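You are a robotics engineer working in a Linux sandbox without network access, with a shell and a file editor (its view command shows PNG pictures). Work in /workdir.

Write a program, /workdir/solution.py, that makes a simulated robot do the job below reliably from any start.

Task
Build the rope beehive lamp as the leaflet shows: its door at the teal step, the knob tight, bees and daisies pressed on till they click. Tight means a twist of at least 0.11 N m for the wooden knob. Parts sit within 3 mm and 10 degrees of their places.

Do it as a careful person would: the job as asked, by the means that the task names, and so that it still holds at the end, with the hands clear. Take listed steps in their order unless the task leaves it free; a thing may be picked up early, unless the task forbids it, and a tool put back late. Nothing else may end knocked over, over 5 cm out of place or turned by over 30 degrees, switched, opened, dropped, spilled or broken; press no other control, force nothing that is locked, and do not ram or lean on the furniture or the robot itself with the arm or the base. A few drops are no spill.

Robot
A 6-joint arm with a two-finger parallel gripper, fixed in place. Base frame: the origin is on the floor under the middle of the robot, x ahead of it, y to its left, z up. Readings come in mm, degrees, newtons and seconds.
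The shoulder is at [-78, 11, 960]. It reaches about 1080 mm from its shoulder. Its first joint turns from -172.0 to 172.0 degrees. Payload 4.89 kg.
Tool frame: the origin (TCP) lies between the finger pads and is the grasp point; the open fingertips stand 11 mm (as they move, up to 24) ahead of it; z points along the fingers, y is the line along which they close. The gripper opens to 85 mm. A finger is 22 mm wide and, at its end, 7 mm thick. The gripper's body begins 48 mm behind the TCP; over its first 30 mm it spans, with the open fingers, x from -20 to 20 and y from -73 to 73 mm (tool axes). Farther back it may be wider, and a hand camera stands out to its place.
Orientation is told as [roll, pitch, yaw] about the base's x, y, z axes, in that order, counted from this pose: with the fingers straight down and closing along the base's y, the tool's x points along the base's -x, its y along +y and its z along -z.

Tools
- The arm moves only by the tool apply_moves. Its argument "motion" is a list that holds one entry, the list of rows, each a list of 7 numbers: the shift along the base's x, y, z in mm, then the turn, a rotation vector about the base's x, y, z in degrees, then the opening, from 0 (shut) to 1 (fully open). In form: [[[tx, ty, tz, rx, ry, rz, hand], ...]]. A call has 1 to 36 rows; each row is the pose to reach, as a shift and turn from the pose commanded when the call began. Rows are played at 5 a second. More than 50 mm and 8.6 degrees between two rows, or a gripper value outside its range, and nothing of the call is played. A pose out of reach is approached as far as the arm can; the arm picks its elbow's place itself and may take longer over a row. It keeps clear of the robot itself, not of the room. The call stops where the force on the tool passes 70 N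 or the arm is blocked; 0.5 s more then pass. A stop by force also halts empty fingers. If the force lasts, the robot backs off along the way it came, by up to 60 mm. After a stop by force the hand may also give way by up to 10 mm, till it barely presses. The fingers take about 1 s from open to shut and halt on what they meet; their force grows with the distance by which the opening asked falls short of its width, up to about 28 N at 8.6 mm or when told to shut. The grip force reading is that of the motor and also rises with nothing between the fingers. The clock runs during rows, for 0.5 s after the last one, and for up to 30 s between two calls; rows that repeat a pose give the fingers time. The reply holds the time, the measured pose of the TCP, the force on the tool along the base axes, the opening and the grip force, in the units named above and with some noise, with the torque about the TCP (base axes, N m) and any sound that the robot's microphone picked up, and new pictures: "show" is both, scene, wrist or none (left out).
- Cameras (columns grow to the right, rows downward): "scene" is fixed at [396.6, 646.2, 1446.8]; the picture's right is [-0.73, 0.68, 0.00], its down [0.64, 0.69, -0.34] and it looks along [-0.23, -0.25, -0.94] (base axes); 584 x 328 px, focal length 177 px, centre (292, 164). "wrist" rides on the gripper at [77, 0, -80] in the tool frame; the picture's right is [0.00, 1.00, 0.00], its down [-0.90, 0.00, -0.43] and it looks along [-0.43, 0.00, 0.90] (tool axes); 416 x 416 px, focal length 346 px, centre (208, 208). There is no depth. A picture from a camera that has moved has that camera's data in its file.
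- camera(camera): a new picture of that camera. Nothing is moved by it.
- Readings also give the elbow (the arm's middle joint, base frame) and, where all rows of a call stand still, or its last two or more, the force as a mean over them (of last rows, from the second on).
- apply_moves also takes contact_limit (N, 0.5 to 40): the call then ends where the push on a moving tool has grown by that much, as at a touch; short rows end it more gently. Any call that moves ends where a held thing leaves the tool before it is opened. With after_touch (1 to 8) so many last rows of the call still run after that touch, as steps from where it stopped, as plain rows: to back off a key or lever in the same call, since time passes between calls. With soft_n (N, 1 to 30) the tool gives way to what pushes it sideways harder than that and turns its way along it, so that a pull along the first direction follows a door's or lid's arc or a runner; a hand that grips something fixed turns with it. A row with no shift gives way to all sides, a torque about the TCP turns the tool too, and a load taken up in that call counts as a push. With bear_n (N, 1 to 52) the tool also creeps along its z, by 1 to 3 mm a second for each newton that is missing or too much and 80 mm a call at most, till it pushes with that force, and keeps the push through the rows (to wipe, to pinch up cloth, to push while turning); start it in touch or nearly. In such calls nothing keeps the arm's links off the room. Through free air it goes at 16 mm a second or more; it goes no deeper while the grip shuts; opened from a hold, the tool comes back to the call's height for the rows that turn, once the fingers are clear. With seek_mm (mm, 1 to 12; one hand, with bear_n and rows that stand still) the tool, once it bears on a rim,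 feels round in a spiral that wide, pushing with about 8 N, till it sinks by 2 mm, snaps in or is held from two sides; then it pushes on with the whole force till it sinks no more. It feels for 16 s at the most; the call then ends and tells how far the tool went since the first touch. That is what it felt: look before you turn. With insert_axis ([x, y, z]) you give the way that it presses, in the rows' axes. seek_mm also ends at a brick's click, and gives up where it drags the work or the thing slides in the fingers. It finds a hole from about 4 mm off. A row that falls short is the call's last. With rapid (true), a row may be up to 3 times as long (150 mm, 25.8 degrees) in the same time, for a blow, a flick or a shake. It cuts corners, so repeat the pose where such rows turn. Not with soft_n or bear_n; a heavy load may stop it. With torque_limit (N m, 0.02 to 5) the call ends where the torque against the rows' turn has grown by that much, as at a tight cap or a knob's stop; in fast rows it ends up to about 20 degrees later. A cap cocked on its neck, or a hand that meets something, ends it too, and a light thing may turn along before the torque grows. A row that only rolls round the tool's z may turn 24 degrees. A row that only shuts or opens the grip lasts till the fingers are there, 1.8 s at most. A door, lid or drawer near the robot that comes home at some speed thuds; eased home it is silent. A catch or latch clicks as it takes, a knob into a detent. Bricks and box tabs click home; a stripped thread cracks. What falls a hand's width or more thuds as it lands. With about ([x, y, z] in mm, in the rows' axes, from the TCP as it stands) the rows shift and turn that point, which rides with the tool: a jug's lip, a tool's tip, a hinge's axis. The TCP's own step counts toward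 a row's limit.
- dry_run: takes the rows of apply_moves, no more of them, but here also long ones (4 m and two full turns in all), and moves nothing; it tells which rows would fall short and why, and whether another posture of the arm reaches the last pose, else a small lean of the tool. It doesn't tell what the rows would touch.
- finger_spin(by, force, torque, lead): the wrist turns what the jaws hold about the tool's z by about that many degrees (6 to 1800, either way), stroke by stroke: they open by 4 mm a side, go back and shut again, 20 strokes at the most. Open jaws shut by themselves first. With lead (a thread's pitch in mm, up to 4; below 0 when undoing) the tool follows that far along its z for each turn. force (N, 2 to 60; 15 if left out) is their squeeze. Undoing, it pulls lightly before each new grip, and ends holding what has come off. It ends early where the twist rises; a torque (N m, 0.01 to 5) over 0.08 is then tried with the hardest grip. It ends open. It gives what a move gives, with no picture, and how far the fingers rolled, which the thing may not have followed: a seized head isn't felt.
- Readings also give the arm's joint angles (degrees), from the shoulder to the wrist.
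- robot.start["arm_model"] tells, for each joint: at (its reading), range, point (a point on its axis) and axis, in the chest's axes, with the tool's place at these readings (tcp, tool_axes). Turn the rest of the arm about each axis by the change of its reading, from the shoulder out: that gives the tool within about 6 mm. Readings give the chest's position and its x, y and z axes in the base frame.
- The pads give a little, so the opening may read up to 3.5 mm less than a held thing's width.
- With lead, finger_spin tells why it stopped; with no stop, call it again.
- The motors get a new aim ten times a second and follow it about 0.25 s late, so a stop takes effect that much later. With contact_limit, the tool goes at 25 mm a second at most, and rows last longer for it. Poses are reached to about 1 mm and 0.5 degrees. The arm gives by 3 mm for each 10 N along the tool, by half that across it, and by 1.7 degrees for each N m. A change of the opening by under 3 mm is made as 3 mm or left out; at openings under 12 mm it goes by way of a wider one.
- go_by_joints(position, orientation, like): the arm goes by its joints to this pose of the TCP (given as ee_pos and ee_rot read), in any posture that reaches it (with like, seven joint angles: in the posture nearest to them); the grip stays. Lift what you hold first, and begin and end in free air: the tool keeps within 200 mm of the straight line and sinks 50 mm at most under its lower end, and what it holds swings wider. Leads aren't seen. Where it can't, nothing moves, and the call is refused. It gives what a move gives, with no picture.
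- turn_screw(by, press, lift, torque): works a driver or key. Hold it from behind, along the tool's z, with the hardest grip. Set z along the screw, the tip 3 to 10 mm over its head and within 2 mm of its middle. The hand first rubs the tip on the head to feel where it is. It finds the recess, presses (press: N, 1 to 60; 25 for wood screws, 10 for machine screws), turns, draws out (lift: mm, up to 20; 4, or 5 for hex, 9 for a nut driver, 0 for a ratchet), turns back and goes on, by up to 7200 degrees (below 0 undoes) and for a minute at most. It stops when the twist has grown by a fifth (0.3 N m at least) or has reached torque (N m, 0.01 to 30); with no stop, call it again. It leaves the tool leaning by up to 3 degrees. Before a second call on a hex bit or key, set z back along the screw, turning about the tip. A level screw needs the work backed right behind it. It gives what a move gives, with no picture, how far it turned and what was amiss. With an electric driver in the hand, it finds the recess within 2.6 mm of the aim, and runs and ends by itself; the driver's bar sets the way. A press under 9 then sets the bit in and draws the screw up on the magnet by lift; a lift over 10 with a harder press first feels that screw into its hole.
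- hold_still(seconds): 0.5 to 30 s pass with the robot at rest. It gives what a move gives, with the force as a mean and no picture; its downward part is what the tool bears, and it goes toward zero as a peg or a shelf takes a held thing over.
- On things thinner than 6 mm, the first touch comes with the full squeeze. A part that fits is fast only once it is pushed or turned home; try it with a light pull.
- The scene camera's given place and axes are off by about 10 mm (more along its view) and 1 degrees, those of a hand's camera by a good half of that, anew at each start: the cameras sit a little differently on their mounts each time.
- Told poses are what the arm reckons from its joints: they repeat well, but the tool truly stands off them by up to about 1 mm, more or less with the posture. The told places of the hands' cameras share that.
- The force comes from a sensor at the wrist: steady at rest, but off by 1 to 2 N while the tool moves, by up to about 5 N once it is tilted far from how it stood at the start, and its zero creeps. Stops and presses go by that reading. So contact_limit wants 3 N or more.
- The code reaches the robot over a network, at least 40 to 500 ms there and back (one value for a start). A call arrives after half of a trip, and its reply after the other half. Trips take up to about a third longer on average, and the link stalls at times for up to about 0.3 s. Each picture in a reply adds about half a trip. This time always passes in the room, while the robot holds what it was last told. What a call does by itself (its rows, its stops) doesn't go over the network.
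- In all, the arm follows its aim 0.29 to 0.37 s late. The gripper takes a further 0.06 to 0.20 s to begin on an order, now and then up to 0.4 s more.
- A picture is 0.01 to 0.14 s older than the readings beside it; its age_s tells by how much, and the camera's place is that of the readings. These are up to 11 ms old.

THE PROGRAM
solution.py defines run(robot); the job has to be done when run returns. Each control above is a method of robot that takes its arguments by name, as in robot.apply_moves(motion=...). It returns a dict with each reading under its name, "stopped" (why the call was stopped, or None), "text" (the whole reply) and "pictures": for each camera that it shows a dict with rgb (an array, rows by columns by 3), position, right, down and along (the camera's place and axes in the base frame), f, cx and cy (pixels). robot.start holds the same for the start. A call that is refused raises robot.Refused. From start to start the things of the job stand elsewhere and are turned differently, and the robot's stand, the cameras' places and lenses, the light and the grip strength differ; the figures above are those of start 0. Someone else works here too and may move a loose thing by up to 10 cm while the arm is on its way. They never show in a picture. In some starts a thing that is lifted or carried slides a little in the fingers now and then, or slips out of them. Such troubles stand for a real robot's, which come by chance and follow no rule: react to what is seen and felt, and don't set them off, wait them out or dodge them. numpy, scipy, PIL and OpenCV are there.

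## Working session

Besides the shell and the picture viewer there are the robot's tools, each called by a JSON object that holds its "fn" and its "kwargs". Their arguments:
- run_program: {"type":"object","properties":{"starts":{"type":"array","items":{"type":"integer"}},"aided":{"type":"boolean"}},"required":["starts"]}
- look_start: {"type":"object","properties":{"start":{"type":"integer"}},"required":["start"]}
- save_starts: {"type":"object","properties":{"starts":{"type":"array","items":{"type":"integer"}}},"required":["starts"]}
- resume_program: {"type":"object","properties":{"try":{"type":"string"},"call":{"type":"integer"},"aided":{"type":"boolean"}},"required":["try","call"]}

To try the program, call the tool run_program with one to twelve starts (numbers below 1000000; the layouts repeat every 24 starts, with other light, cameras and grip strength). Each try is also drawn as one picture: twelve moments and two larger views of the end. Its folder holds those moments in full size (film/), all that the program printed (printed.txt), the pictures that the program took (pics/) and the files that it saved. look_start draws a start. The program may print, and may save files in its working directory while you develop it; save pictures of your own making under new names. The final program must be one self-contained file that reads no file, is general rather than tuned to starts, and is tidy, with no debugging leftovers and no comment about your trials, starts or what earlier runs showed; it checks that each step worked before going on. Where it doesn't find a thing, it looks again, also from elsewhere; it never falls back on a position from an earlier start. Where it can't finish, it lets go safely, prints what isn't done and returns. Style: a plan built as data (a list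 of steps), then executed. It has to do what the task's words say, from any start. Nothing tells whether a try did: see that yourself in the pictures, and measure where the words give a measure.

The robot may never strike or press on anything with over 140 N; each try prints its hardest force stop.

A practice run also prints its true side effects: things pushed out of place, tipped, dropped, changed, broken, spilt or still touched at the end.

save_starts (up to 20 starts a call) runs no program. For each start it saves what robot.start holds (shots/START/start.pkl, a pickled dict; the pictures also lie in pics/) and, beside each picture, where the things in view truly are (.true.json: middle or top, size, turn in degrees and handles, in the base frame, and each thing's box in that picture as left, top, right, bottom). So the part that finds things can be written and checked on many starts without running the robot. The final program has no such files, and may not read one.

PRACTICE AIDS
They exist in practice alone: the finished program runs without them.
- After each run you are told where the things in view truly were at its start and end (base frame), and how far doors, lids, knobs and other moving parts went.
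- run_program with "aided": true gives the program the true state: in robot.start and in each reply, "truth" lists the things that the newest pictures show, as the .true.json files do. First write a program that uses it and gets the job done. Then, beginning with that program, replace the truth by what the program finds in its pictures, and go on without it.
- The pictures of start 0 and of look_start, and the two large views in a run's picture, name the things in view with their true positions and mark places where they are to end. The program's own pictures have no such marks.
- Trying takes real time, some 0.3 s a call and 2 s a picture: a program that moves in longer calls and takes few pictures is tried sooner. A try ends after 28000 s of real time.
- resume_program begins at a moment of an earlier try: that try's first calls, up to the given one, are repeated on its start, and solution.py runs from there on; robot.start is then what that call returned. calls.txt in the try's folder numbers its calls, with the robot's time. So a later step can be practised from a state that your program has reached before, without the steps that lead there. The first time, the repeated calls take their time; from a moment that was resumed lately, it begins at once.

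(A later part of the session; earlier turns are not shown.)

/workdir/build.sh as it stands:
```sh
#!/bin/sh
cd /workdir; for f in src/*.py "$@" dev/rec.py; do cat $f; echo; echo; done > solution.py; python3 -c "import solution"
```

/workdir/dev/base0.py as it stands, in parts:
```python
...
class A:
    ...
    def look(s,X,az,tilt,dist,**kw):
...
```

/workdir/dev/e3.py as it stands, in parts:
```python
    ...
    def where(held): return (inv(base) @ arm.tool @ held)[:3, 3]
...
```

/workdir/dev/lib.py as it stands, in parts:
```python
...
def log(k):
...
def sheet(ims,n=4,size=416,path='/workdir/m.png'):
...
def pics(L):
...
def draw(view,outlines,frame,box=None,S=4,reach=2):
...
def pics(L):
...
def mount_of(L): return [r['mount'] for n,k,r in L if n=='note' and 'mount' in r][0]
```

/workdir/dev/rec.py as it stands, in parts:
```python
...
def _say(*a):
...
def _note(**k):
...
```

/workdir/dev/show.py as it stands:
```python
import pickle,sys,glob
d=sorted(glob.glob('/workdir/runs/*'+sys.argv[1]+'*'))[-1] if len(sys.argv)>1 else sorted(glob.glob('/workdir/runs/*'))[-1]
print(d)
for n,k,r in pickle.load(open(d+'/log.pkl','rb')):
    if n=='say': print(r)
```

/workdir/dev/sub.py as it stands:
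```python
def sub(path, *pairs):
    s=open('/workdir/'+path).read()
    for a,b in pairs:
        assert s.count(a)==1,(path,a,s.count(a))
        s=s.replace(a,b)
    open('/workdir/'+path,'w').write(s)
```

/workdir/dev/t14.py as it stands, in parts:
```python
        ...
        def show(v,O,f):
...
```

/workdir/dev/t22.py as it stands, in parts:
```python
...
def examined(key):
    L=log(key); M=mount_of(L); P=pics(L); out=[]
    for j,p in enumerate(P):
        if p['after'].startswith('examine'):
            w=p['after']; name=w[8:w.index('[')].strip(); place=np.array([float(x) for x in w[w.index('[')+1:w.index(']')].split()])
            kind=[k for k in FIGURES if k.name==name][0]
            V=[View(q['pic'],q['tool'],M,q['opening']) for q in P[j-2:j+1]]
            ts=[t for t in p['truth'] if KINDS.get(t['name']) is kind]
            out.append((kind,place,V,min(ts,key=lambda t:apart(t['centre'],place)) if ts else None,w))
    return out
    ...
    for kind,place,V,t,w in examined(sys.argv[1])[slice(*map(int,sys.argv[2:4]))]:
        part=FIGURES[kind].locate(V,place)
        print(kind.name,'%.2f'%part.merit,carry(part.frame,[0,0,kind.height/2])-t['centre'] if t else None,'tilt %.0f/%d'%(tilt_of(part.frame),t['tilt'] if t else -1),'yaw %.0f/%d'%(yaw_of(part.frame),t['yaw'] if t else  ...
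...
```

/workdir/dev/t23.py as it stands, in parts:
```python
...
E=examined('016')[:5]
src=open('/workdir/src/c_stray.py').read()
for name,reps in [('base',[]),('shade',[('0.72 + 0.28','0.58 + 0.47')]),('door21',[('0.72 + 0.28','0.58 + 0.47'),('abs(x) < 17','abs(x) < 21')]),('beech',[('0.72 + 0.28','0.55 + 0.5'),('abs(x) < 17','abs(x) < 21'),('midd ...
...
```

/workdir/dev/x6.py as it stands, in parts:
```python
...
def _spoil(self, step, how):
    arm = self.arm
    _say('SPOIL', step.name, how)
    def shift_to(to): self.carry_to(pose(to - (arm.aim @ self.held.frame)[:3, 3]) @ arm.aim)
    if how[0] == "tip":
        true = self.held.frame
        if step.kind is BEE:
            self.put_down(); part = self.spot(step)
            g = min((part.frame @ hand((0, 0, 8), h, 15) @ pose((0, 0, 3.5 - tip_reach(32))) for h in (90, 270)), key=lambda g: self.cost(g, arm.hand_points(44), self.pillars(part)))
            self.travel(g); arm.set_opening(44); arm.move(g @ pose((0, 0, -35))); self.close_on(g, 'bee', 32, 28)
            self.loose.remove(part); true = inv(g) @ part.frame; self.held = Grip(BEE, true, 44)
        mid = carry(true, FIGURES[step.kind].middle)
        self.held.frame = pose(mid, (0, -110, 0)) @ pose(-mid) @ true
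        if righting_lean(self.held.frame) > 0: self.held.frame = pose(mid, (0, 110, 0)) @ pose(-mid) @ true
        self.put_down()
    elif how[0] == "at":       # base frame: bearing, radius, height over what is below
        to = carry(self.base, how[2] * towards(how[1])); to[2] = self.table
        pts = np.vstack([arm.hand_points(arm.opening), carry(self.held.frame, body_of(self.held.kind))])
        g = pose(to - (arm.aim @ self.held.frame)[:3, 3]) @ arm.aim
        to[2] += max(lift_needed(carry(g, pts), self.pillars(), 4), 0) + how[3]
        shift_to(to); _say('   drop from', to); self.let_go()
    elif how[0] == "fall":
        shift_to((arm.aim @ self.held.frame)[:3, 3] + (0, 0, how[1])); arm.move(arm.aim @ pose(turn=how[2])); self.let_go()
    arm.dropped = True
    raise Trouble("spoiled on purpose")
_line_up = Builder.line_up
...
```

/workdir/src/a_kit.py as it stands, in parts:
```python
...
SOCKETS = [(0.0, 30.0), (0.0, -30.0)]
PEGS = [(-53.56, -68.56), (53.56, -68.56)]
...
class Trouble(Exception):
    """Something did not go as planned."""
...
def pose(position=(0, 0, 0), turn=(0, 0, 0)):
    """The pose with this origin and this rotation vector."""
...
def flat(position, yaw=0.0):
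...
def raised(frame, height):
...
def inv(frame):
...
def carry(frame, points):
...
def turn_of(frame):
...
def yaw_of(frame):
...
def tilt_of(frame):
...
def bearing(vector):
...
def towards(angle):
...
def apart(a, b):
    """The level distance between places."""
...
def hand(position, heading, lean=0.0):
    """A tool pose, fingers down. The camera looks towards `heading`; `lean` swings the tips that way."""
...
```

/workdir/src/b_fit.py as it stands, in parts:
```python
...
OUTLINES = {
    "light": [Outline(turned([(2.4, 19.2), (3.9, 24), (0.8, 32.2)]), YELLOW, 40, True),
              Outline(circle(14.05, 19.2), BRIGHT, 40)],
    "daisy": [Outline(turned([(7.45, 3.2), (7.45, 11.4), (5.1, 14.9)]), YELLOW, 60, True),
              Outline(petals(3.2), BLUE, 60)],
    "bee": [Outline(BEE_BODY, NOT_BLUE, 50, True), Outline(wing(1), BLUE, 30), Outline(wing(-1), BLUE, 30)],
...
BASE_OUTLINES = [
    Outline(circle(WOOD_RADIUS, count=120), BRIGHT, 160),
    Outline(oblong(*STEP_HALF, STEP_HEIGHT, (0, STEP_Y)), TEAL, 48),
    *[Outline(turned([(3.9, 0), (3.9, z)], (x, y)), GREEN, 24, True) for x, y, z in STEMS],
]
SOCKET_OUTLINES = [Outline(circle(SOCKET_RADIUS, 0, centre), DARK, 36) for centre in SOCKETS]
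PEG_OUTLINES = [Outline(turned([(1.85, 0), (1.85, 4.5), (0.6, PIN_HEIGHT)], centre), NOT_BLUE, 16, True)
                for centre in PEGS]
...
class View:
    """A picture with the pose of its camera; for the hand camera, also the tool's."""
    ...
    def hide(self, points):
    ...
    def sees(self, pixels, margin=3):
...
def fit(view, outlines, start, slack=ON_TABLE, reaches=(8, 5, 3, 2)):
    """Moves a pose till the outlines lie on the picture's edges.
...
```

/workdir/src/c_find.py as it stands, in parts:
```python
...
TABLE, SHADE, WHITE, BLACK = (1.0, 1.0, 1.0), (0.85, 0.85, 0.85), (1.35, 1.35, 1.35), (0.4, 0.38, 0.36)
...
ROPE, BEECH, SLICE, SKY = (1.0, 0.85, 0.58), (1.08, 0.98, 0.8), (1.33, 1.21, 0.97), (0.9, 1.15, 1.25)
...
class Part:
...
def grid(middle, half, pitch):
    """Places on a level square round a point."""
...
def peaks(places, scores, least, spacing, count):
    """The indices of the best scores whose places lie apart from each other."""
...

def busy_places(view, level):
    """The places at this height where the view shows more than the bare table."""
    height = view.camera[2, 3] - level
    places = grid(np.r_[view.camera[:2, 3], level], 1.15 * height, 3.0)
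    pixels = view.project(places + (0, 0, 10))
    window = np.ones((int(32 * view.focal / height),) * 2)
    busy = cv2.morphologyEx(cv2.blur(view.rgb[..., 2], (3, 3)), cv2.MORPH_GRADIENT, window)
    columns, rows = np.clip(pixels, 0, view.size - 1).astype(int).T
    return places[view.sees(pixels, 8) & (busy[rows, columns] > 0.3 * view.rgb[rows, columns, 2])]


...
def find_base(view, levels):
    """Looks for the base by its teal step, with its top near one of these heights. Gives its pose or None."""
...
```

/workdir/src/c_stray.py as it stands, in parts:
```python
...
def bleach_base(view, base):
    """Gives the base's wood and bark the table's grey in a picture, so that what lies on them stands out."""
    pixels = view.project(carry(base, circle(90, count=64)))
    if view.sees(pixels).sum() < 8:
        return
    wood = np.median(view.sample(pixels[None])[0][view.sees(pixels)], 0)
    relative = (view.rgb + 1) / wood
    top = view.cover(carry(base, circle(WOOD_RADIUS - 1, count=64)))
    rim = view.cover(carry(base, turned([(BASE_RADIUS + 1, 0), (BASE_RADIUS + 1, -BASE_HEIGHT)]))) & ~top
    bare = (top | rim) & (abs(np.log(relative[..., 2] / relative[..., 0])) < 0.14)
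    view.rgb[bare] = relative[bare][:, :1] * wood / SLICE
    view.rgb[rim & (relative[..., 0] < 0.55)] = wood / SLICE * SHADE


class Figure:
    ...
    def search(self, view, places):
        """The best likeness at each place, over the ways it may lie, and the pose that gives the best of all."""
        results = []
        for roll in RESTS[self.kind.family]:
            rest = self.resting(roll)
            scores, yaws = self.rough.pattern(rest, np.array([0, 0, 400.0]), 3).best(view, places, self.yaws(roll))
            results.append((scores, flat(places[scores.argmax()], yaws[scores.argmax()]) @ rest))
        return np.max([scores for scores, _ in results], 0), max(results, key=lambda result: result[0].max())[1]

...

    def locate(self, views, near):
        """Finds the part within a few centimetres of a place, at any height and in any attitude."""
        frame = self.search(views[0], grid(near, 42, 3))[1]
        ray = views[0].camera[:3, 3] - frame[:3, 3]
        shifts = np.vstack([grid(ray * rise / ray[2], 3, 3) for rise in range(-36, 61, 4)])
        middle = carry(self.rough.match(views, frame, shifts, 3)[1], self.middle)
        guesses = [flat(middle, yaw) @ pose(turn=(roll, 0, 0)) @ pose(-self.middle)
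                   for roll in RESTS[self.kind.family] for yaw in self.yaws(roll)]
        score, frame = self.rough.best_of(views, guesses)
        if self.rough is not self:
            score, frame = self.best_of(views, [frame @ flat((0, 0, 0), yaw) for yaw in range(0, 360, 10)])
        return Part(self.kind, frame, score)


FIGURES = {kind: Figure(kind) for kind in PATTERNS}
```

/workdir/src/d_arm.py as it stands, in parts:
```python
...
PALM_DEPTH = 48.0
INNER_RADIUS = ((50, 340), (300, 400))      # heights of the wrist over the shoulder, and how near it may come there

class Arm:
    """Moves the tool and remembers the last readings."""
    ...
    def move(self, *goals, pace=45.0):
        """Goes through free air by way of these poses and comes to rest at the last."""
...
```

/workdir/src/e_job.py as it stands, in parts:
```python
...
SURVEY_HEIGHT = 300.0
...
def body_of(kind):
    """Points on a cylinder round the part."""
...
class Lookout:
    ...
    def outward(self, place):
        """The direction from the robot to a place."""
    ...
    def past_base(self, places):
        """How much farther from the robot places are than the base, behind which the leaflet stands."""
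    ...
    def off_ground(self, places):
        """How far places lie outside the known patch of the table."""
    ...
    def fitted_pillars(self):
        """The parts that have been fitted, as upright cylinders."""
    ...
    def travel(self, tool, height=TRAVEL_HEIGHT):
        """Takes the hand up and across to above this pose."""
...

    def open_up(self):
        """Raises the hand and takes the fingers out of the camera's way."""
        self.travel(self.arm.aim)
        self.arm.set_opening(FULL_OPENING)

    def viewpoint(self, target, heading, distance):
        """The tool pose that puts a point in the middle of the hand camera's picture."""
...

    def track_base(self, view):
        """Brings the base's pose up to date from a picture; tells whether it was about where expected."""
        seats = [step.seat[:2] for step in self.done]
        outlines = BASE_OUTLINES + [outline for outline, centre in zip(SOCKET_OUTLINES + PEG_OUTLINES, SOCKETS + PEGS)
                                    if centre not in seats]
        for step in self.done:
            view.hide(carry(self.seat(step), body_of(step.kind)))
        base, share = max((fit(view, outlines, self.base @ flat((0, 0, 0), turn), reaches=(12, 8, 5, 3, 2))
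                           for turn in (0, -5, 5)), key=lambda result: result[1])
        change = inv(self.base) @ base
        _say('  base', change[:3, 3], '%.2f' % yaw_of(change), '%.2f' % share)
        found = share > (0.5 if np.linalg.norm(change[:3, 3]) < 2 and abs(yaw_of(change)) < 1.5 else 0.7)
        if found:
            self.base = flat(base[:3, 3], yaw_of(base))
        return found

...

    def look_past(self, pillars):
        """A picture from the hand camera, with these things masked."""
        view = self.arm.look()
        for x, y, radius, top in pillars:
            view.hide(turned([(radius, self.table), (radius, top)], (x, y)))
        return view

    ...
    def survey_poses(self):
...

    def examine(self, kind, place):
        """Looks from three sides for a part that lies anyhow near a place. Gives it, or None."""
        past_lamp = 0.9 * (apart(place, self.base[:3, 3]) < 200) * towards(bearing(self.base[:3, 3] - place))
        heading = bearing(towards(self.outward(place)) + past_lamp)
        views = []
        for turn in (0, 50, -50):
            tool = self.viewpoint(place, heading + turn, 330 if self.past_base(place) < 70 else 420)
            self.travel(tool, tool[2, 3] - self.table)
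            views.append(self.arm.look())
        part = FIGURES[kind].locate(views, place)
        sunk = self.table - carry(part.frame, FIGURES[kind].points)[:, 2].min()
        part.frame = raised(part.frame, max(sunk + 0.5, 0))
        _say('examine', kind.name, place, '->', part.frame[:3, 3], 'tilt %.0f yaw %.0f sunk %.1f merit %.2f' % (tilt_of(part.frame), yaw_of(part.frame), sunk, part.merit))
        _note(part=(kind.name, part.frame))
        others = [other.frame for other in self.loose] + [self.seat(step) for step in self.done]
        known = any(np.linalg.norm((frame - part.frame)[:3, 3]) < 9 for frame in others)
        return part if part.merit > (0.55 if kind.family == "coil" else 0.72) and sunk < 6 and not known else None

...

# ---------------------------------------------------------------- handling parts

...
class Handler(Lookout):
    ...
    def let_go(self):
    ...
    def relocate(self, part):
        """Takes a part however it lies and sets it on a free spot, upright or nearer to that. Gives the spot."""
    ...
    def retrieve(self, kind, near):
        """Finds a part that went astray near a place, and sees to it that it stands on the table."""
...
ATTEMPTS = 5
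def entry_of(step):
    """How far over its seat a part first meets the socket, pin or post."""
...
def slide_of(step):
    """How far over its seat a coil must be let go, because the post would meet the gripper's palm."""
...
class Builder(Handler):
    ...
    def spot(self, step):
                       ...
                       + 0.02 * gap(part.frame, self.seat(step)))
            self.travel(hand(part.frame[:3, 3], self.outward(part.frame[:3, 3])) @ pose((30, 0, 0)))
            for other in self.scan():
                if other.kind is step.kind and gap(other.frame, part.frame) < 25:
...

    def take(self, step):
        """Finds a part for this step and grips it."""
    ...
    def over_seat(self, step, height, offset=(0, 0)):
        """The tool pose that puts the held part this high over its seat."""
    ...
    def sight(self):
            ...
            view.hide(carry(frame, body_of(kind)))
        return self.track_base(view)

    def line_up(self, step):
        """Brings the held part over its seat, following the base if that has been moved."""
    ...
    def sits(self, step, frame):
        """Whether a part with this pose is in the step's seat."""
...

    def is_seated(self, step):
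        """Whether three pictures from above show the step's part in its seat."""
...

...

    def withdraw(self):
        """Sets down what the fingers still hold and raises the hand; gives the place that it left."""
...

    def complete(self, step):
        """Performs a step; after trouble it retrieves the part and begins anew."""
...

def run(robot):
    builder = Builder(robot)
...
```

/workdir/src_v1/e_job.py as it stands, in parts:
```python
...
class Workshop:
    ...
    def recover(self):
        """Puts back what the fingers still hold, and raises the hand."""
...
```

View /workdir/m.png

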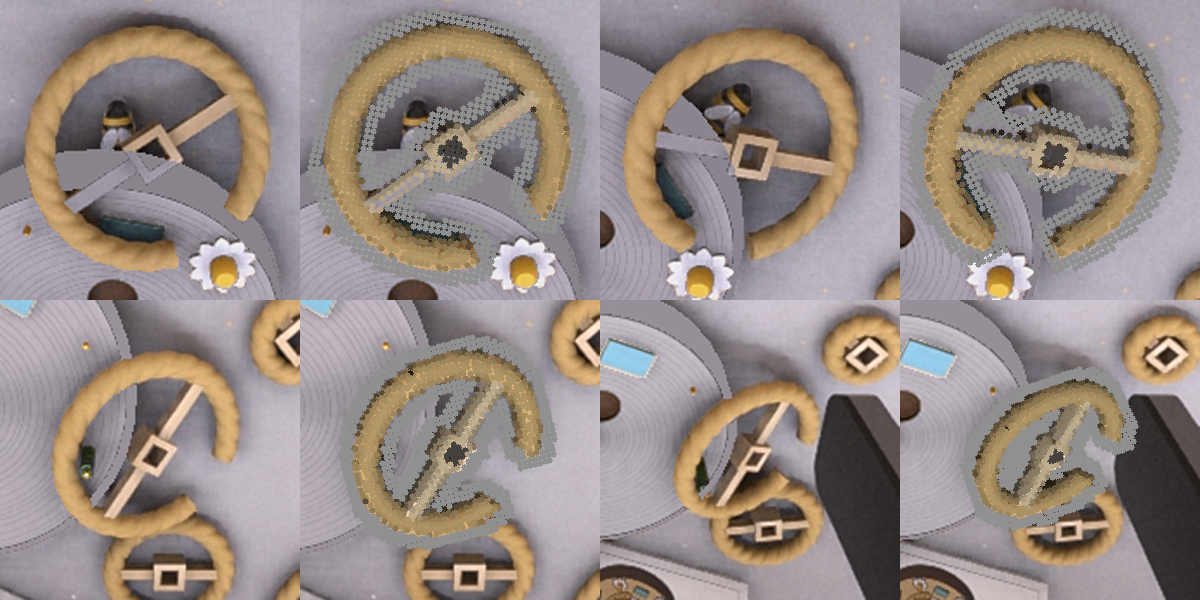

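```bash
cd /workdir && python3 - <<'EOF'
import sys; sys.path.insert(0,'dev')
from sub import sub
sub('src/c_find.py',
('def busy_places(view, level):','def busy_places(view, level, pitch=3.0):'),
('1.15 * height, 3.0)','1.15 * height, pitch)'))
sub('src/c_stray.py',
('''    def locate(self, views, near):
        """Finds the part within a few centimetres of a place, at any height and in any attitude."""
        frame = self.search(views[0], grid(near, 42, 3))[1]
''','''    def locate(self, views, places):
        """Finds the part at one of these places as the first view sees them, at any height and in any attitude."""
        frame = self.search(views[0], places)[1]
'''),
("range(-36, 61, 4)","range(-64, 65, 4)"),
("np.array([0, 0, 400.0]), 3).best","np.array([0, 0, 400.0]), 3).best"),
)
s=open('src/e_job.py').read()
a=s.index('    def track_base('); b=s.index('    def look_past(')
s=s[:a]+'''    def track_base(self, view, guess):
        """Brings the base's pose up to date from a picture; tells whether it stands about as guessed."""
        seats = [step.seat[:2] for step in self.done]
        outlines = BASE_OUTLINES + [outline for outline, centre in zip(SOCKET_OUTLINES + PEG_OUTLINES, SOCKETS + PEGS)
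                                    if centre not in seats]
        for step in self.done:
            view.hide(carry(guess @ pose(step.seat), body_of(step.kind)))
        base, share = max((fit(view, outlines, guess @ flat((0, 0, 0), turn), reaches=(12, 8, 5, 3, 2))
                           for turn in (0, -5, 5)), key=lambda result: result[1])
        change = inv(self.base) @ base
        _say('  base', change[:3, 3], '%.2f' % yaw_of(change), '%.2f' % share)
        found = share > (0.5 if np.linalg.norm(change[:3, 3]) < 2 and abs(yaw_of(change)) < 2 else 0.68)
        if found:
            self.base = flat(base[:3, 3], yaw_of(base))
        return found

    def refind_base(self):
        """Looks for the base from above, after it may have been moved."""
        middle = self.base[:3, 3]
        for turn, distance in ((0, 380), (-50, 400), (50, 400)):
            self.travel(self.viewpoint(middle, self.outward(middle) + turn, distance), distance - 80)
            view = self.arm.look()
            _say('  refind')
            guesses = (find_base(view, [middle[2]]), self.base)
            if any(self.track_base(view, guess) for guess in guesses if guess is not None):
                return
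        raise Trouble("the base is not to be seen")

'''+s[b:]
a=s.index('    def examine('); b=s.index('# ---------------------------------------------------------------- handling parts')
s=s[:a]+'''    def unlisted(self, places, tried=()):
        """Those places at which no listed part stands, and which have not been tried."""
        for place in [part.frame[:3, 3] for part in self.loose] + list(tried):
            places = places[apart(places, place) > 16]
        return places

    def examine(self, kind, place):
        """Looks from three sides for a part that lies anyhow near a place. Gives it, or None."""
        past_lamp = 0.9 * (apart(place, self.base[:3, 3]) < 200) * towards(bearing(self.base[:3, 3] - place))
        heading = bearing(towards(self.outward(place)) + past_lamp)
        views = []
        for turn in (0, 50, -50):
            tool = self.viewpoint(place, heading + turn, 330 if self.past_base(place) < 70 else 420)
            self.travel(tool, tool[2, 3] - self.table)
            views.append(bleach_base(self.arm.look(), self.base))
        part = FIGURES[kind].locate(views, self.unlisted(grid(place, 42, 3)))
        sunk = self.table - carry(part.frame, FIGURES[kind].points)[:, 2].min()
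        part.frame = raised(part.frame, max(sunk + 0.5, 0))
        _say('examine', kind.name, place, '->', part.frame[:3, 3], 'tilt %.0f yaw %.0f sunk %.1f merit %.2f' % (tilt_of(part.frame), yaw_of(part.frame), sunk, part.merit))
        _note(part=(kind.name, part.frame))
        others = [other.frame for other in self.loose] + [self.seat(step) for step in self.done]
        known = any(np.linalg.norm((frame - part.frame)[:3, 3]) < 9 for frame in others)
        return part if part.merit > (0.55 if kind.family == "coil" else 0.72) and sunk < 6 and not known else None

    def hunt(self, kind, near):
        """Looks for a part that is not on the list, first round a place and then all over the table."""
        coil, tried = kind.family == "coil", []
        self.open_up()
        for tool in (self.viewpoint(near, self.outward(near), 420), *self.survey_poses()):
            self.travel(tool, SURVEY_HEIGHT)
            view = bleach_base(self.look_past([] if coil else self.fitted_pillars()), self.base)
            places = self.unlisted(busy_places(view, self.table, 6 if coil else 3), tried)
            places = places[self.off_ground(places) < np.where(self.past_base(places) < 100, 150, 30)]
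            if not len(places):
                continue
            scores = FIGURES[kind].search(view, places)[0] + 0.1 * (apart(places, near) < 100)
            _say('  hunt', [(places[i].round().tolist(), round(float(scores[i]), 2)) for i in peaks(places, scores, 0.3, 30, 4)])
            for index in peaks(places, scores, 0.48 if coil else 0.62, 30, 2):
                tried.append(places[index])
                part = self.examine(kind, places[index])
                if part:
                    return part
        return None


'''+s[b:]
a=s.index('    def is_seated('); b=s.index('    def withdraw(')
s=s[:a]+'''    def look_at_seat(self, step):
        """Finds the step's part in or over its seat, by a picture from here or else by three more; or gives None."""
        frame, share = fit(self.arm.look(), OUTLINES[step.kind.family], self.seat(step), (0.5, 0.5, 10, 1, 1, 10))
        _say('  inspect', (inv(self.seat(step)) @ frame)[:3, 3], turn_of(inv(self.seat(step)) @ frame), '%.2f' % share)
        if share > 0.5 and self.sits(step, frame):
            return Part(step.kind, frame)
        self.refind_base()
        return self.examine(step.kind, raised(self.seat(step), entry_of(step) / 2)[:3, 3])

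    def inspect(self, step):
        """Draws the hand away and checks that the part sits in its place."""
        arm, kind = self.arm, step.kind
        arm.move(raised(arm.aim, max(kind.height, entry_of(step) - slide_of(step)) + 12))
        part = self.look_at_seat(step)
        if part is None or not self.sits(step, part.frame):
            raise Trouble(f"the {kind.name} is not in its seat")

'''+s[b:]
a=s.index('    def complete('); b=s.index('def run(')
s=s[:a]+'''    def recover(self, step):
        """Finds the step's part again after trouble; tells whether it has come to its seat nevertheless."""
        place = self.withdraw()
        self.refind_base()
        seat = self.seat(step)[:3, 3]
        if apart(place, seat) < 25 or self.at_seat:
            self.travel(hand(seat, self.outward(seat)))
            part = self.look_at_seat(step)
            if part and step.action == "set_in" and self.sits(step, part.frame):
                return True
            if part and part.frame[2, 3] > seat[2] - 4:
                place = self.relocate(part)
        self.retrieve(step.kind, place)
        return False

    def complete(self, step):
        """Performs a step; after trouble it retrieves the part and begins anew."""
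        for attempt in range(ATTEMPTS):
            try:
                if not (attempt and self.recover(step)):
                    self.take(step)
                    self.line_up(step)
                    getattr(self, step.action)(step)
                    self.inspect(step)
                return self.done.append(step)
            except Trouble as trouble:
                _say('TROUBLE', step.name, trouble)
                print(f"{step.name}: {trouble}")
        raise Trouble(f"the {step.name} could not be fitted")


'''+s[b:]
s=s.replace("return self.track_base(view)\n","return self.track_base(view, self.base)\n")
open('src/e_job.py','w').write(s)
sub('src/c_stray.py',('''    if view.sees(pixels).sum() < 8:
        return
''','''    if view.sees(pixels).sum() < 8:
        return view
'''),('''wood / SLICE * SHADE
''','''wood / SLICE * SHADE
    return view
'''))
EOF
grep -n "at_seat\b" src/e_job.py
```

```text
699:    def look_at_seat(self, step):
712:        part = self.look_at_seat(step)
734:        if apart(place, seat) < 25 or self.at_seat:
736:            part = self.look_at_seat(step)
```

```bash
cd /workdir && python3 - <<'EOF'
import sys; sys.path.insert(0,'dev')
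from sub import sub
sub('src/e_job.py',(" or self.at_seat:",":"),
('''        if part is None or not self.sits(step, part.frame):
''','''        if part is None or not self.sits(step, part.frame):
            self.hover(self.seat(step)[:3, 3])
'''),
("            self.travel(hand(seat, self.outward(seat)))\n","            self.hover(seat)\n"),
('''    def open_up(self):''','''    def hover(self, place):
        self.travel(hand(place, self.outward(place)))

    def open_up(self):'''),
("            self.travel(hand(part.frame[:3, 3], self.outward(part.frame[:3, 3])) @ pose((30, 0, 0)))\n",
 "            self.hover(part.frame[:3, 3] - 30 * towards(self.outward(part.frame[:3, 3])))\n"),
)
sub('dev/t22.py',("FIGURES[kind].locate(V,place)","FIGURES[kind].locate(V,grid(place,42,3))"),
("V=[View(q['pic'],q['tool'],M,q['opening']) for q in P[j-2:j+1]]","V=[bleach_base(View(q['pic'],q['tool'],M,q['opening']),[r['base'] for n,k,r in L[:p['i']] if n=='note' and 'base' in r][-1]) for q in P[j-2:j+1]]"))
sub('src/e_job.py',("            self.base = flat(base[:3, 3], yaw_of(base))\n","            self.base = flat(base[:3, 3], yaw_of(base))\n            _note(base=self.base)\n"))
EOF
cat > dev/x5.py <<'EOF'
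def run(robot):
    arm = Arm(robot)
    import re
    for swing in (65, 95, 110, 125, -25, -45):
        out = []
        for z in (800, 955, 1040, 1120):
            goal = hand(np.r_[(arm.shoulder + 600 * towards(swing))[:2], z], swing)
            poses = [goal] + [pose(-d * towards(swing)) @ goal for d in range(60, 400, 10)]
            rows = [[*(s[:3, 3] - arm.aim[:3, 3]), *turn_of(s @ inv(arm.aim)), 1.0] for s in poses]
            m = re.search(r'rows? (\d+)', robot.dry_run(motion=[np.array(rows).tolist()])['text'])
            out.append(560 - 10 * int(m.group(1)) if m else None)
        print(swing, out)
EOF
./build.sh dev/x5.py
```

```text
(no output)
```

{"fn": "run_program", "kwargs": {"starts": [16], "aided": true}}

```text
start 16: the program ran to its end; ended at 4 s after 24 calls; force stops 0; side effects: none; picture: runs/022_start16/film.png
truly, at the start (base frame, mm): wood slice base middle [631.0, 231.0, 815.0], turned 86.0 degrees; battery tea light middle [484.0, 451.0, 756.0], turned -162.0 degrees; battery tea light middle [497.0, 45.0, 756.0], turned 84.0 degrees; door rope coil middle [478.0, 585.0, 748.0], turned 71.0 degrees; door rope coil middle [496.0, -85.0, 748.0], turned -7.0 degrees; wide rope coil middle [665.0, 605.0, 748.0], turned -58.0 degrees; broad rope coil middle [759.0, -161.0, 748.0], turned 3.0 degrees; middle rope coil middle [706.0, 426.0, 748.0], turned -71.0 degrees; narrow rope coil middle [737.0, -33.0, 748.0], turned -180.0 degrees; top rope coil middle [588.0, 419.0, 748.0], turned -41.0 degrees; wooden knob middle [550.0, 52.0, 753.0], turned -10.0 degrees; resin bee middle [446.0, 273.0, 747.0], turned -129.0 degrees; resin bee middle [462.0, 208.0, 747.0], turned 124.0 degrees; resin bee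 middle [450.0, 115.0, 747.0], turned 94.0 degrees; wooden daisy middle [508.0, 394.0, 747.0], turned 85.0 degrees; wooden daisy middle [638.0, -71.0, 747.0], turned 109.0 degrees
truly, at the end (base frame, mm): wood slice base middle [631.0, 231.0, 815.0], turned 86.0 degrees; battery tea light middle [484.0, 451.0, 756.0], turned -162.0 degrees; battery tea light middle [497.0, 45.0, 756.0], turned 84.0 degrees; door rope coil middle [478.0, 585.0, 748.0], turned 71.0 degrees; door rope coil middle [496.0, -85.0, 748.0], turned -7.0 degrees; wide rope coil middle [665.0, 605.0, 748.0], turned -58.0 degrees; broad rope coil middle [759.0, -161.0, 748.0], turned 3.0 degrees; middle rope coil middle [706.0, 426.0, 748.0], turned -71.0 degrees; narrow rope coil middle [737.0, -33.0, 748.0], turned -180.0 degrees; top rope coil middle [588.0, 419.0, 748.0], turned -41.0 degrees; wooden knob middle [550.0, 52.0, 753.0], turned -10.0 degrees; resin bee middle [446.0, 273.0, 747.0], turned -129.0 degrees; resin bee middle [462.0, 208.0, 747.0], turned 124.0 degrees; resin bee middle [450.0, 115.0, 747.0], turned 94.0 degrees; wooden daisy middle [508.0, 394.0, 747.0], turned 85.0 degrees; wooden daisy middle [638.0, -71.0, 747.0], turned 109.0 degrees
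65 [260, 340, 370, 380]
95 [260, 550, 550, 550]
110 [550, 550, 550, 550]
125 [550, 550, 550, 550]
-25 [260, None, None, None]
-45 [260, None, None, None]
```

```bash
cd /workdir && python3 - <<'EOF'
import sys; sys.path.insert(0,'dev')
from sub import sub
sub('src/d_arm.py',("((50, 340), (300, 400))","((50, 330), (330, 440))"))
sub('dev/x6.py',('''    elif how[0] == "fall":''','''    elif how[0] == "over":      # over the seat: offset and turn
        _line_up(self, step); arm.move(self.over_seat(step, entry_of(step) + 12, how[1]) @ pose(turn=(0, 0, how[2]))); self.let_go()
    elif how[0] == "fall":'''))
EOF
cat > dev/d1.py <<'EOF'
_DRILLS = {0: ({0, 1, 3, 8, 9, 10, 11, 12, 13, 14}, {4: [("at", -90, 127, 5)], 5: [("at", -140, 95, 5)], 6: [("at", -60, 75, 5)], 7: [("over", (0, 0), 0)]}),
           1: ({0, 1, 2, 3, 6, 7, 8, 9, 13, 14}, {4: [("at", -170, 100, 5)], 5: [("over", (2, 1), 12)], 10: [("at", -90, 118, 5), "stop"], 11: [("tip",), "stop"], 12: [("tip",)]})}
EOF
./build.sh dev/x6.py dev/d1.py
```

```text
(no output)
```

{"fn": "run_program", "kwargs": {"starts": [7,11], "aided": true}}

```text
start 7: the program ran to its end; ended at 1600 s after 645 calls; force stops 0; side effects: none; picture: runs/023_start7/film.png
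truly, at the start (base frame, mm): wood slice base middle [713.0, 250.0, 815.0], turned -90.0 degrees; battery tea light middle [479.0, 389.0, 756.0], turned -9.0 degrees; battery tea light middle [495.0, 111.0, 756.0], turned -127.0 degrees; door rope coil middle [510.0, 559.0, 748.0], turned 46.0 degrees; door rope coil middle [518.0, -121.0, 748.0], turned 133.0 degrees; wide rope coil middle [805.0, 619.0, 748.0], turned -70.0 degrees; broad rope coil middle [834.0, -56.0, 748.0], turned 96.0 degrees; middle rope coil middle [732.0, 449.0, 748.0], turned -66.0 degrees; narrow rope coil middle [698.0, 47.0, 748.0], turned 84.0 degrees; top rope coil middle [546.0, 406.0, 748.0], turned -97.0 degrees; wooden knob middle [554.0, 91.0, 753.0], turned -137.0 degrees; resin bee middle [566.0, 212.0, 747.0], turned -79.0 degrees; resin bee middle [507.0, 182.0, 747.0], turned 0.0 degrees; resin bee middle [547.0, 41.0, 747.0], turned 180.0 degrees; wooden daisy middle [547.0, 283.0, 747.0], turned -64.0 degrees; wooden daisy middle [733.0, -67.0, 747.0], turned -160.0 degrees
truly, at the end (base frame, mm): wood slice base middle [710.0, 280.0, 815.0], turned -90.0 degrees; battery tea light middle [479.0, 389.0, 756.0], turned -9.0 degrees; battery tea light middle [495.0, 111.0, 756.0], turned -127.0 degrees; door rope coil middle [711.0, 281.0, 780.0], turned -90.0 degrees; door rope coil middle [711.0, 280.0, 795.0], turned -91.0 degrees; wide rope coil middle [629.0, 227.0, 785.0], turned -58.0 degrees; broad rope coil middle [834.0, -56.0, 748.0], turned 96.0 degrees; middle rope coil middle [732.0, 449.0, 748.0], turned -66.0 degrees; narrow rope coil middle [698.0, 47.0, 748.0], turned 84.0 degrees; top rope coil middle [546.0, 406.0, 748.0], turned -97.0 degrees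; wooden knob middle [554.0, 91.0, 753.0], turned -137.0 degrees; resin bee middle [566.0, 212.0, 747.0], turned -79.0 degrees; resin bee middle [507.0, 182.0, 747.0], turned 0.0 degrees; resin bee middle [547.0, 41.0, 747.0], turned 180.0 degrees; wooden daisy middle [641.0, 334.0, 780.0], turned -127.0 degrees; wooden daisy middle [733.0, -67.0, 747.0], turned -160.0 degrees
door coil (layer 1): spoiled on purpose
door coil (layer 2): spoiled on purpose
wide coil (layer 3): spoiled on purpose
wide coil (layer 3): no wide coil is to be seen
wide coil (layer 3): no wide coil is to be seen
wide coil (layer 3): no wide coil is to be seen
wide coil (layer 3): no wide coil is to be seen
wide coil (layer 3): no wide coil is to be seen
wide coil (layer 3): no wide coil is to be seen
GAVE UP the wide coil (layer 3) could not be fitted

start 11: the program ran to its end; ended at 597 s after 271 calls; force stops 0; side effects: none; picture: runs/023_start11/film.png
truly, at the start (base frame, mm): wood slice base middle [327.0, 610.0, 815.0], turned -45.0 degrees; battery tea light middle [82.0, 519.0, 756.0], turned -118.0 degrees; battery tea light middle [48.0, 601.0, 756.0], turned -152.0 degrees; door rope coil middle [-14.0, 739.0, 748.0], turned -147.0 degrees; door rope coil middle [468.0, 262.0, 748.0], turned 131.0 degrees; wide rope coil middle [112.0, 854.0, 748.0], turned -25.0 degrees; broad rope coil middle [651.0, 368.0, 748.0], turned -162.0 degrees; middle rope coil middle [232.0, 776.0, 748.0], turned -15.0 degrees; narrow rope coil middle [491.0, 496.0, 748.0], turned -142.0 degrees; top rope coil middle [119.0, 634.0, 748.0], turned -62.0 degrees; wooden knob middle [354.0, 324.0, 753.0], turned 29.0 degrees; resin bee middle [173.0, 514.0, 747.0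], turned -147.0 degrees; resin bee middle [297.0, 362.0, 747.0], turned -41.0 degrees; resin bee middle [246.0, 393.0, 747.0], turned -105.0 degrees; wooden daisy middle [140.0, 462.0, 747.0], turned -87.0 degrees; wooden daisy middle [345.0, 400.0, 747.0], turned 151.0 degrees
truly, at the end (base frame, mm): wood slice base middle [329.0, 608.0, 815.0], turned -45.0 degrees; battery tea light middle [82.0, 519.0, 756.0], turned -118.0 degrees; battery tea light middle [48.0, 601.0, 756.0], turned -152.0 degrees; door rope coil middle [330.0, 609.0, 780.0], turned -45.0 degrees; door rope coil middle [330.0, 610.0, 795.0], turned -45.0 degrees; wide rope coil middle [112.0, 854.0, 748.0], turned -25.0 degrees; broad rope coil middle [651.0, 368.0, 748.0], turned -162.0 degrees; middle rope coil middle [232.0, 780.0, 748.0], turned -16.0 degrees; narrow rope coil middle [491.0, 496.0, 748.0], turned -142.0 degrees; top rope coil middle [242.0, 524.0, 765.0], turned -58.0 degrees; wooden knob middle [354.0, 324.0, 753.0], turned 29.0 degrees; resin bee middle [173.0, 514.0, 747.0], turned -147.0 degrees; resin bee middle [297.0, 362.0, 747.0], turned -41.0 degrees; resin bee middle [246.0, 393.0, 747.0], turned -105.0 degrees; wooden daisy middle [345.0, 400.0, 747.0], turned 151.0 degrees; leaflet middle [486.0, 768.0, 873.0], turned -45.0 degrees
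door coil (layer 1): spoiled on purpose
door coil (layer 1): the door coil is not in its seat
door coil (layer 2): the door coil is not where it was
door coil (layer 2): spoiled on purpose
top coil (layer 7): spoiled on purpose
top coil (layer 7): the fingers met something beside the top coil
top coil (layer 7): the fingers met something beside the top coil
top coil (layer 7): the fingers met something beside the top coil
top coil (layer 7): the fingers met something beside the top coil
top coil (layer 7): the fingers met something beside the top coil
top coil (layer 7): the fingers met something beside the top coil
GAVE UP the top coil (layer 7) could not be fitted
```

```bash
cd /workdir && cat > dev/rc.sh <<'EOF'
#!/bin/sh
# the recovery lines of a run
python3 /workdir/dev/show.py $1 | awk '/SPOIL|TROUBLE/{p=1} /^take/{if(p)print; p=0} p' | grep -v '^  refind\|^  scan\|^  carry\|hunt \[\]' | cut -c1-190
EOF
chmod +x dev/rc.sh; dev/rc.sh 023_start7 | head -42; echo; dev/rc.sh 023_start11 | head -48
```

```text
SPOIL door coil (layer 1) ('at', -90, 127, 5)
   drop from [581.99 282.   795.84]
TROUBLE door coil (layer 1) spoiled on purpose
  base [-0.96  0.28 -0.  ] 0.69 0.80
  hunt [([583.0, 282.0, 740.0], 0.59), ([553.0, 354.0, 740.0], 0.41), ([739.0, 546.0, 740.0], 0.38), ([553.0, 270.0, 740.0], 0.36)]
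examine door coil [582.62 281.69 739.84] -> [585.1  283.39 760.63] tilt 22 yaw 49 sunk 0.0 merit 0.66
relocate door coil cost 27 22 0 [573.62 282.62 789.26] [ 0.37  0.02 -0.93]
  grip 22.0 21.6
put [514.26 535.67 739.84] cost -81 lean 0 room 43
  down [-0.06  0.13  0.31] [ 0.2 -0.1  0.8] [38.7, 43.5, 0.0, 87.2, 130.6, 90.1, 8.7]
  hunt [([512.0, 538.0, 740.0], 0.75), ([494.0, 514.0, 740.0], 0.42), ([728.0, 580.0, 740.0], 0.36), ([782.0, 610.0, 740.0], 0.33)]
examine door coil [511.81 537.52 739.84] -> [513.38 535.21 740.72] tilt 1 yaw 30 sunk 0.7 merit 0.81
take door coil (layer 1) [514.28 535.69 739.84] 30 cost 0.4 lean 0 0.0
SPOIL door coil (layer 2) ('at', -140, 95, 5)
   drop from [648.47 353.74 796.84]
TROUBLE door coil (layer 2) spoiled on purpose
  base [ 0.11 -0.   -0.  ] -0.04 0.83
  hunt [([645.0, 366.0, 740.0], 0.55), ([741.0, 552.0, 740.0], 0.43), ([711.0, 282.0, 740.0], 0.42), ([723.0, 420.0, 740.0], 0.36)]
examine door coil [645.13 366.19 739.84] -> [650.8  367.07 776.28] tilt 38 yaw 108 sunk -1.6 merit 0.56
relocate door coil cost 43 16.0 40 [658.36 425.8  789.14] [ 0.5  -0.36 -0.79]
  grip 17.9 31.0
put [514.14 535.52 739.84] cost -87 lean 0 room 43
  down [0.16 0.08 1.96] [-0.2 -0.1 -0.5] [42.0, 48.0, 0.0, 78.4, 126.6, 90.0, 41.9]
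  hunt [([513.0, 532.0, 740.0], 0.74), ([495.0, 508.0, 740.0], 0.38), ([483.0, 610.0, 740.0], 0.35), ([729.0, 574.0, 740.0], 0.35)]
examine door coil [512.56 531.51 739.84] -> [514.2  534.82 741.75] tilt 2 yaw 134 sunk 1.9 merit 0.82
take door coil (layer 2) [514.53 535.17 739.84] 133 cost 0.9 lean 0 180.0
SPOIL wide coil (layer 3) ('at', -60, 75, 5)
   drop from [643.73 243.13 819.78]
TROUBLE wide coil (layer 3) spoiled on purpose
  base [-0.32  0.01 -0.  ] -0.02 0.78
  hunt [([626.0, 229.0, 740.0], 0.56), ([656.0, 217.0, 740.0], 0.31), ([680.0, 277.0, 740.0], 0.31)]
examine wide coil [625.68 229.47 739.84] -> [631.58 229.46 774.06] tilt 34 yaw 122 sunk -3.8 merit 0.50
  hunt [([643.0, 234.0, 740.0], 0.42), ([607.0, 216.0, 740.0], 0.36), ([685.0, 282.0, 740.0], 0.32), ([673.0, 228.0, 740.0], 0.3)]
  hunt [([605.0, 238.0, 740.0], 0.38), ([551.0, 640.0, 740.0], 0.36), ([575.0, 256.0, 740.0], 0.31)]
  hunt [([627.0, 300.0, 740.0], 0.31)]
  hunt [([822.0, -45.0, 740.0], 0.47), ([708.0, 255.0, 740.0], 0.37), ([708.0, 195.0, 740.0], 0.31)]
  hunt [([627.0, 211.0, 740.0], 0.41), ([639.0, 241.0, 740.0], 0.35), ([813.0, -53.0, 740.0], 0.32)]
  hunt [([820.0, -65.0, 740.0], 0.43)]
  hunt [([695.0, 28.0, 740.0], 0.33), ([809.0, -56.0, 740.0], 0.3)]
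  hunt [([496.0, 650.0, 740.0], 0.34), ([526.0, 650.0, 740.0], 0.32)]
  hunt [([644.0, 226.0, 740.0], 0.47), ([590.0, 232.0, 740.0], 0.36), ([566.0, 628.0, 740.0], 0.33), ([590.0, 202.0, 740.0], 0.32)]
  hunt [([622.0, 210.0, 740.0], 0.45), ([748.0, -42.0, 740.0], 0.33), ([592.0, 210.0, 740.0], 0.32), ([640.0, 240.0, 740.0], 0.31)]

SPOIL door coil (layer 1) ('at', -170, 100, 5)
   drop from [245.45 667.32 809.91]
TROUBLE door coil (layer 1) spoiled on purpose
  base [ 0.27  0.22 -0.  ] -0.02 0.87
  hunt [([221.0, 676.0, 740.0], 0.65), ([245.0, 760.0, 740.0], 0.39), ([155.0, 640.0, 740.0], 0.34), ([239.0, 718.0, 740.0], 0.32)]
examine door coil [221.16 675.83 739.72] -> [224.22 673.57 761.82] tilt 22 yaw -139 sunk -1.2 merit 0.66
relocate door coil cost 29 22 0 [213.8  678.85 790.39] [ 0.34 -0.17 -0.93]
  grip 22.0 18.8
put [522.75 384.98 739.72] cost 10 lean 0 room 10
  down [0.35 0.32 0.52] [-0.1  0.   0.9] [26.8, 33.7, 0.0, 106.3, 139.8, 89.7, -18.0]
  hunt [([523.0, 386.0, 740.0], 0.79), ([451.0, 260.0, 740.0], 0.46), ([493.0, 452.0, 740.0], 0.43), ([505.0, 362.0, 740.0], 0.42)]
examine door coil [522.81 385.91 739.72] -> [522.87 385.18 739.93] tilt 1 yaw -135 sunk 0.1 merit 0.81
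take door coil (layer 1) [523.73 386.1  739.72] -135 cost 0.5 lean 0 180.0
TROUBLE door coil (layer 1) the door coil is not in its seat
  base [ 0.22  0.34 -0.  ] 0.20 0.90
  inspect [ 0.11 -0.14 -1.  ] [0.23 0.13 0.4 ] 0.59
take door coil (layer 2) [468.71 262.4  739.72] 131 cost 0.9 lean 0 180.0
TROUBLE door coil (layer 2) the door coil is not where it was
  base [ 0.12 -0.26 -0.  ] -0.05 0.94
  hunt [([528.0, 305.0, 740.0], 0.71), ([642.0, 353.0, 740.0], 0.38), ([498.0, 293.0, 740.0], 0.36)]
examine door coil [527.53 305.19 739.72] -> [531.49 307.32 741.31] tilt 2 yaw 129 sunk 0.8 merit 0.80
take door coil (layer 2) [532.1  308.71 739.72] 130 cost 1.7 lean 0 180.0
SPOIL door coil (layer 2) ('over', (2, 1), 12)
  held [ 0.12  0.07 -0.14] [-0.24  0.02 -0.46] 0.75 22.0
    shift 0.1 px
  base [-0.17 -0.12  0.  ] -0.11 0.96
TROUBLE door coil (layer 2) spoiled on purpose
  base [ 0.    0.35 -0.  ] 0.11 0.94
  inspect [ 0.03 -0.13 -0.77] [ 0.19  0.05 -0.34] 0.62
take top coil (layer 7) [119.28 633.93 739.72] 118 cost 1.9 lean 0 465.0
SPOIL top coil (layer 7) ('at', -90, 118, 5)
   drop from [246.46 524.04 780.79]
TROUBLE top coil (layer 7) spoiled on purpose
  base [-0.34 -0.35 -0.  ] -0.01 0.91
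  hunt [([240.0, 524.0, 740.0], 0.74), ([456.0, 476.0, 740.0], 0.55), ([342.0, 686.0, 740.0], 0.54), ([216.0, 722.0, 740.0], 0.52)]
examine top coil [240.   524.49 739.72] -> [246.59 528.03 761.07] tilt 56 yaw -162 sunk 1.7 merit 0.78
relocate top coil cost 2 57 0 [232.05 515.75 773.85] [ 0.63  0.54 -0.56]
  touch [ -0.32   0.5  -13.74] [1.3 1.9 1. ]
TROUBLE top coil (layer 7) the fingers met something beside the top coil
  base [ 0.68  0.33 -0.  ] -0.02 0.92
  hunt [([243.0, 528.0, 740.0], 0.75), ([129.0, 780.0, 740.0], 0.6), ([345.0, 690.0, 740.0], 0.56), ([453.0, 486.0, 740.0], 0.56)]
examine top coil [242.93 527.72 739.72] -> [246.61 527.71 760.8 ] tilt 55 yaw -161 sunk 1.5 merit 0.79
relocate top coil cost 2 57 0 [231.9  515.89 773.81] [ 0.64  0.52 -0.57]
  touch [ -0.52   0.72 -12.96] [1.  1.8 1.2]
TROUBLE top coil (layer 7) the fingers met something beside the top coil
  base [-0.33 -0.49 -0.  ] 0.04 0.91
  hunt [([243.0, 527.0, 740.0], 0.75), ([129.0, 779.0, 740.0], 0.59), ([453.0, 485.0, 740.0], 0.58), ([345.0, 689.0, 740.0], 0.57)]
examine top coil [242.52 527.2  739.72] -> [246.44 528.31 761.58] tilt 58 yaw 13 sunk 1.8 merit 0.79
```

```bash
cd /workdir && python3 dev/show.py 023_start11 | grep -B12 "not in its seat" | cut -c1-170; python3 dev/show.py 023_start7 | grep "^examine" | cut -c1-170 | tail -12;  for f in runs/*/log.pkl; do python3 dev/show.py $(basename $(dirname $f)) 2>/dev/null | grep -A12 "^take.*coil" | grep "  inspect" | awk '{printf "%s ", $NF}'; done; python3 - <<'EOF'
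import sys; sys.path.insert(0,'dev')
from lib import *
L=log('023_start11'); P=pics(L); M=mount_of(L)
Q=[p for p in P if p['after'].startswith('  inspect')]
ims=[]
for p in Q[:3]:
    base=[r['base'] for n,k,r in L[:p['i']] if n=='note' and 'base' in r][-1]
    v=View(p['pic'],p['tool'],M,p['opening']); ims.append(v.rgb); 
for p in Q[:3]:
    base=[r['base'] for n,k,r in L[:p['i']] if n=='note' and 'base' in r][-1]
    v=View(p['pic'],p['tool'],M,p['opening']); ims.append(draw(v,OUTLINES['coil'],raised(base,15.5*(p is Q[2]))))
sheet(ims,3,400)
EOF
```

```text
  refit [ 0.13  0.28 -0.  ] 0.03 0.95
  grip 22.0 29.6
  gripped [ 0.32  0.05 30.48] [ 0.33 -0.12 30.48] 0.21 0.67
  carry [523.84 385.81 770.58] [327.44 610.12 931.2 ] 12 [58, 58, 58, 58, 66, 86, 106, 126, 126, 131, 151, 171, 191, 191, 191, 191, 191, 191]
  held [ 0.09  0.02 -0.12] [-0.16 -0.35 -0.62] 0.75 22.0
    shift 0.1 px
  base [ 2.18 -0.41  0.  ] 0.45 0.96
  lower [0. 0.] [ 0.03  0.04 41.1 ] [-0.3   0.08 -0.05]
  inspect [ 0.22  0.34 -0.1 ] [-0.32  0.28 -0.07] 0.48
  refind
  base [-0.08 -0.15  0.  ] -0.13 0.89
examine door coil [328.84 608.09 830.22] -> [325.02 604.02 783.28] tilt 4 yaw -42 sunk -40.1 merit 0.57
TROUBLE door coil (layer 1) the door coil is not in its seat
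examine door coil [512.56 531.51 739.84] -> [514.2  534.82 741.75] tilt 2 yaw 134 sunk 1.9 merit 0.82
examine wide coil [513.13 532.16 739.84] -> [511.95 535.18 740.05] tilt 1 yaw -60 sunk 1.2 merit 0.83
examine wide coil [625.68 229.47 739.84] -> [631.58 229.46 774.06] tilt 34 yaw 122 sunk -3.8 merit 0.50
examine wide coil [624.48 224.56 739.84] -> [631.24 229.51 775.84] tilt 35 yaw -61 sunk -4.8 merit 0.50
examine wide coil [637.83 235.35 739.84] -> [631.76 230.12 774.5 ] tilt 32 yaw -58 sunk -6.0 merit 0.51
examine wide coil [624.73 224.32 739.84] -> [632.07 229.5  773.68] tilt 33 yaw 121 sunk -4.2 merit 0.51
examine wide coil [637.4  234.53 739.84] -> [631.86 229.46 773.41] tilt 34 yaw -62 sunk -3.7 merit 0.51
examine wide coil [624.22 230.02 739.84] -> [631.48 229.22 774.31] tilt 33 yaw 121 sunk -5.7 merit 0.51
examine wide coil [644.32 225.89 739.84] -> [631.56 229.7  775.67] tilt 33 yaw 121 sunk -6.4 merit 0.52
examine wide coil [624.22 224.41 739.84] -> [631.74 229.18 775.15] tilt 34 yaw -58 sunk -4.8 merit 0.51
examine wide coil [638.15 233.47 739.84] -> [632.08 230.   773.37] tilt 32 yaw -58 sunk -5.1 merit 0.49
examine wide coil [630.05 229.78 739.84] -> [631.1  229.74 776.03] tilt 35 yaw 122 sunk -4.9 merit 0.51
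snap snap 0.70 0.64 0.48 0.62 0.52 0.74 
```

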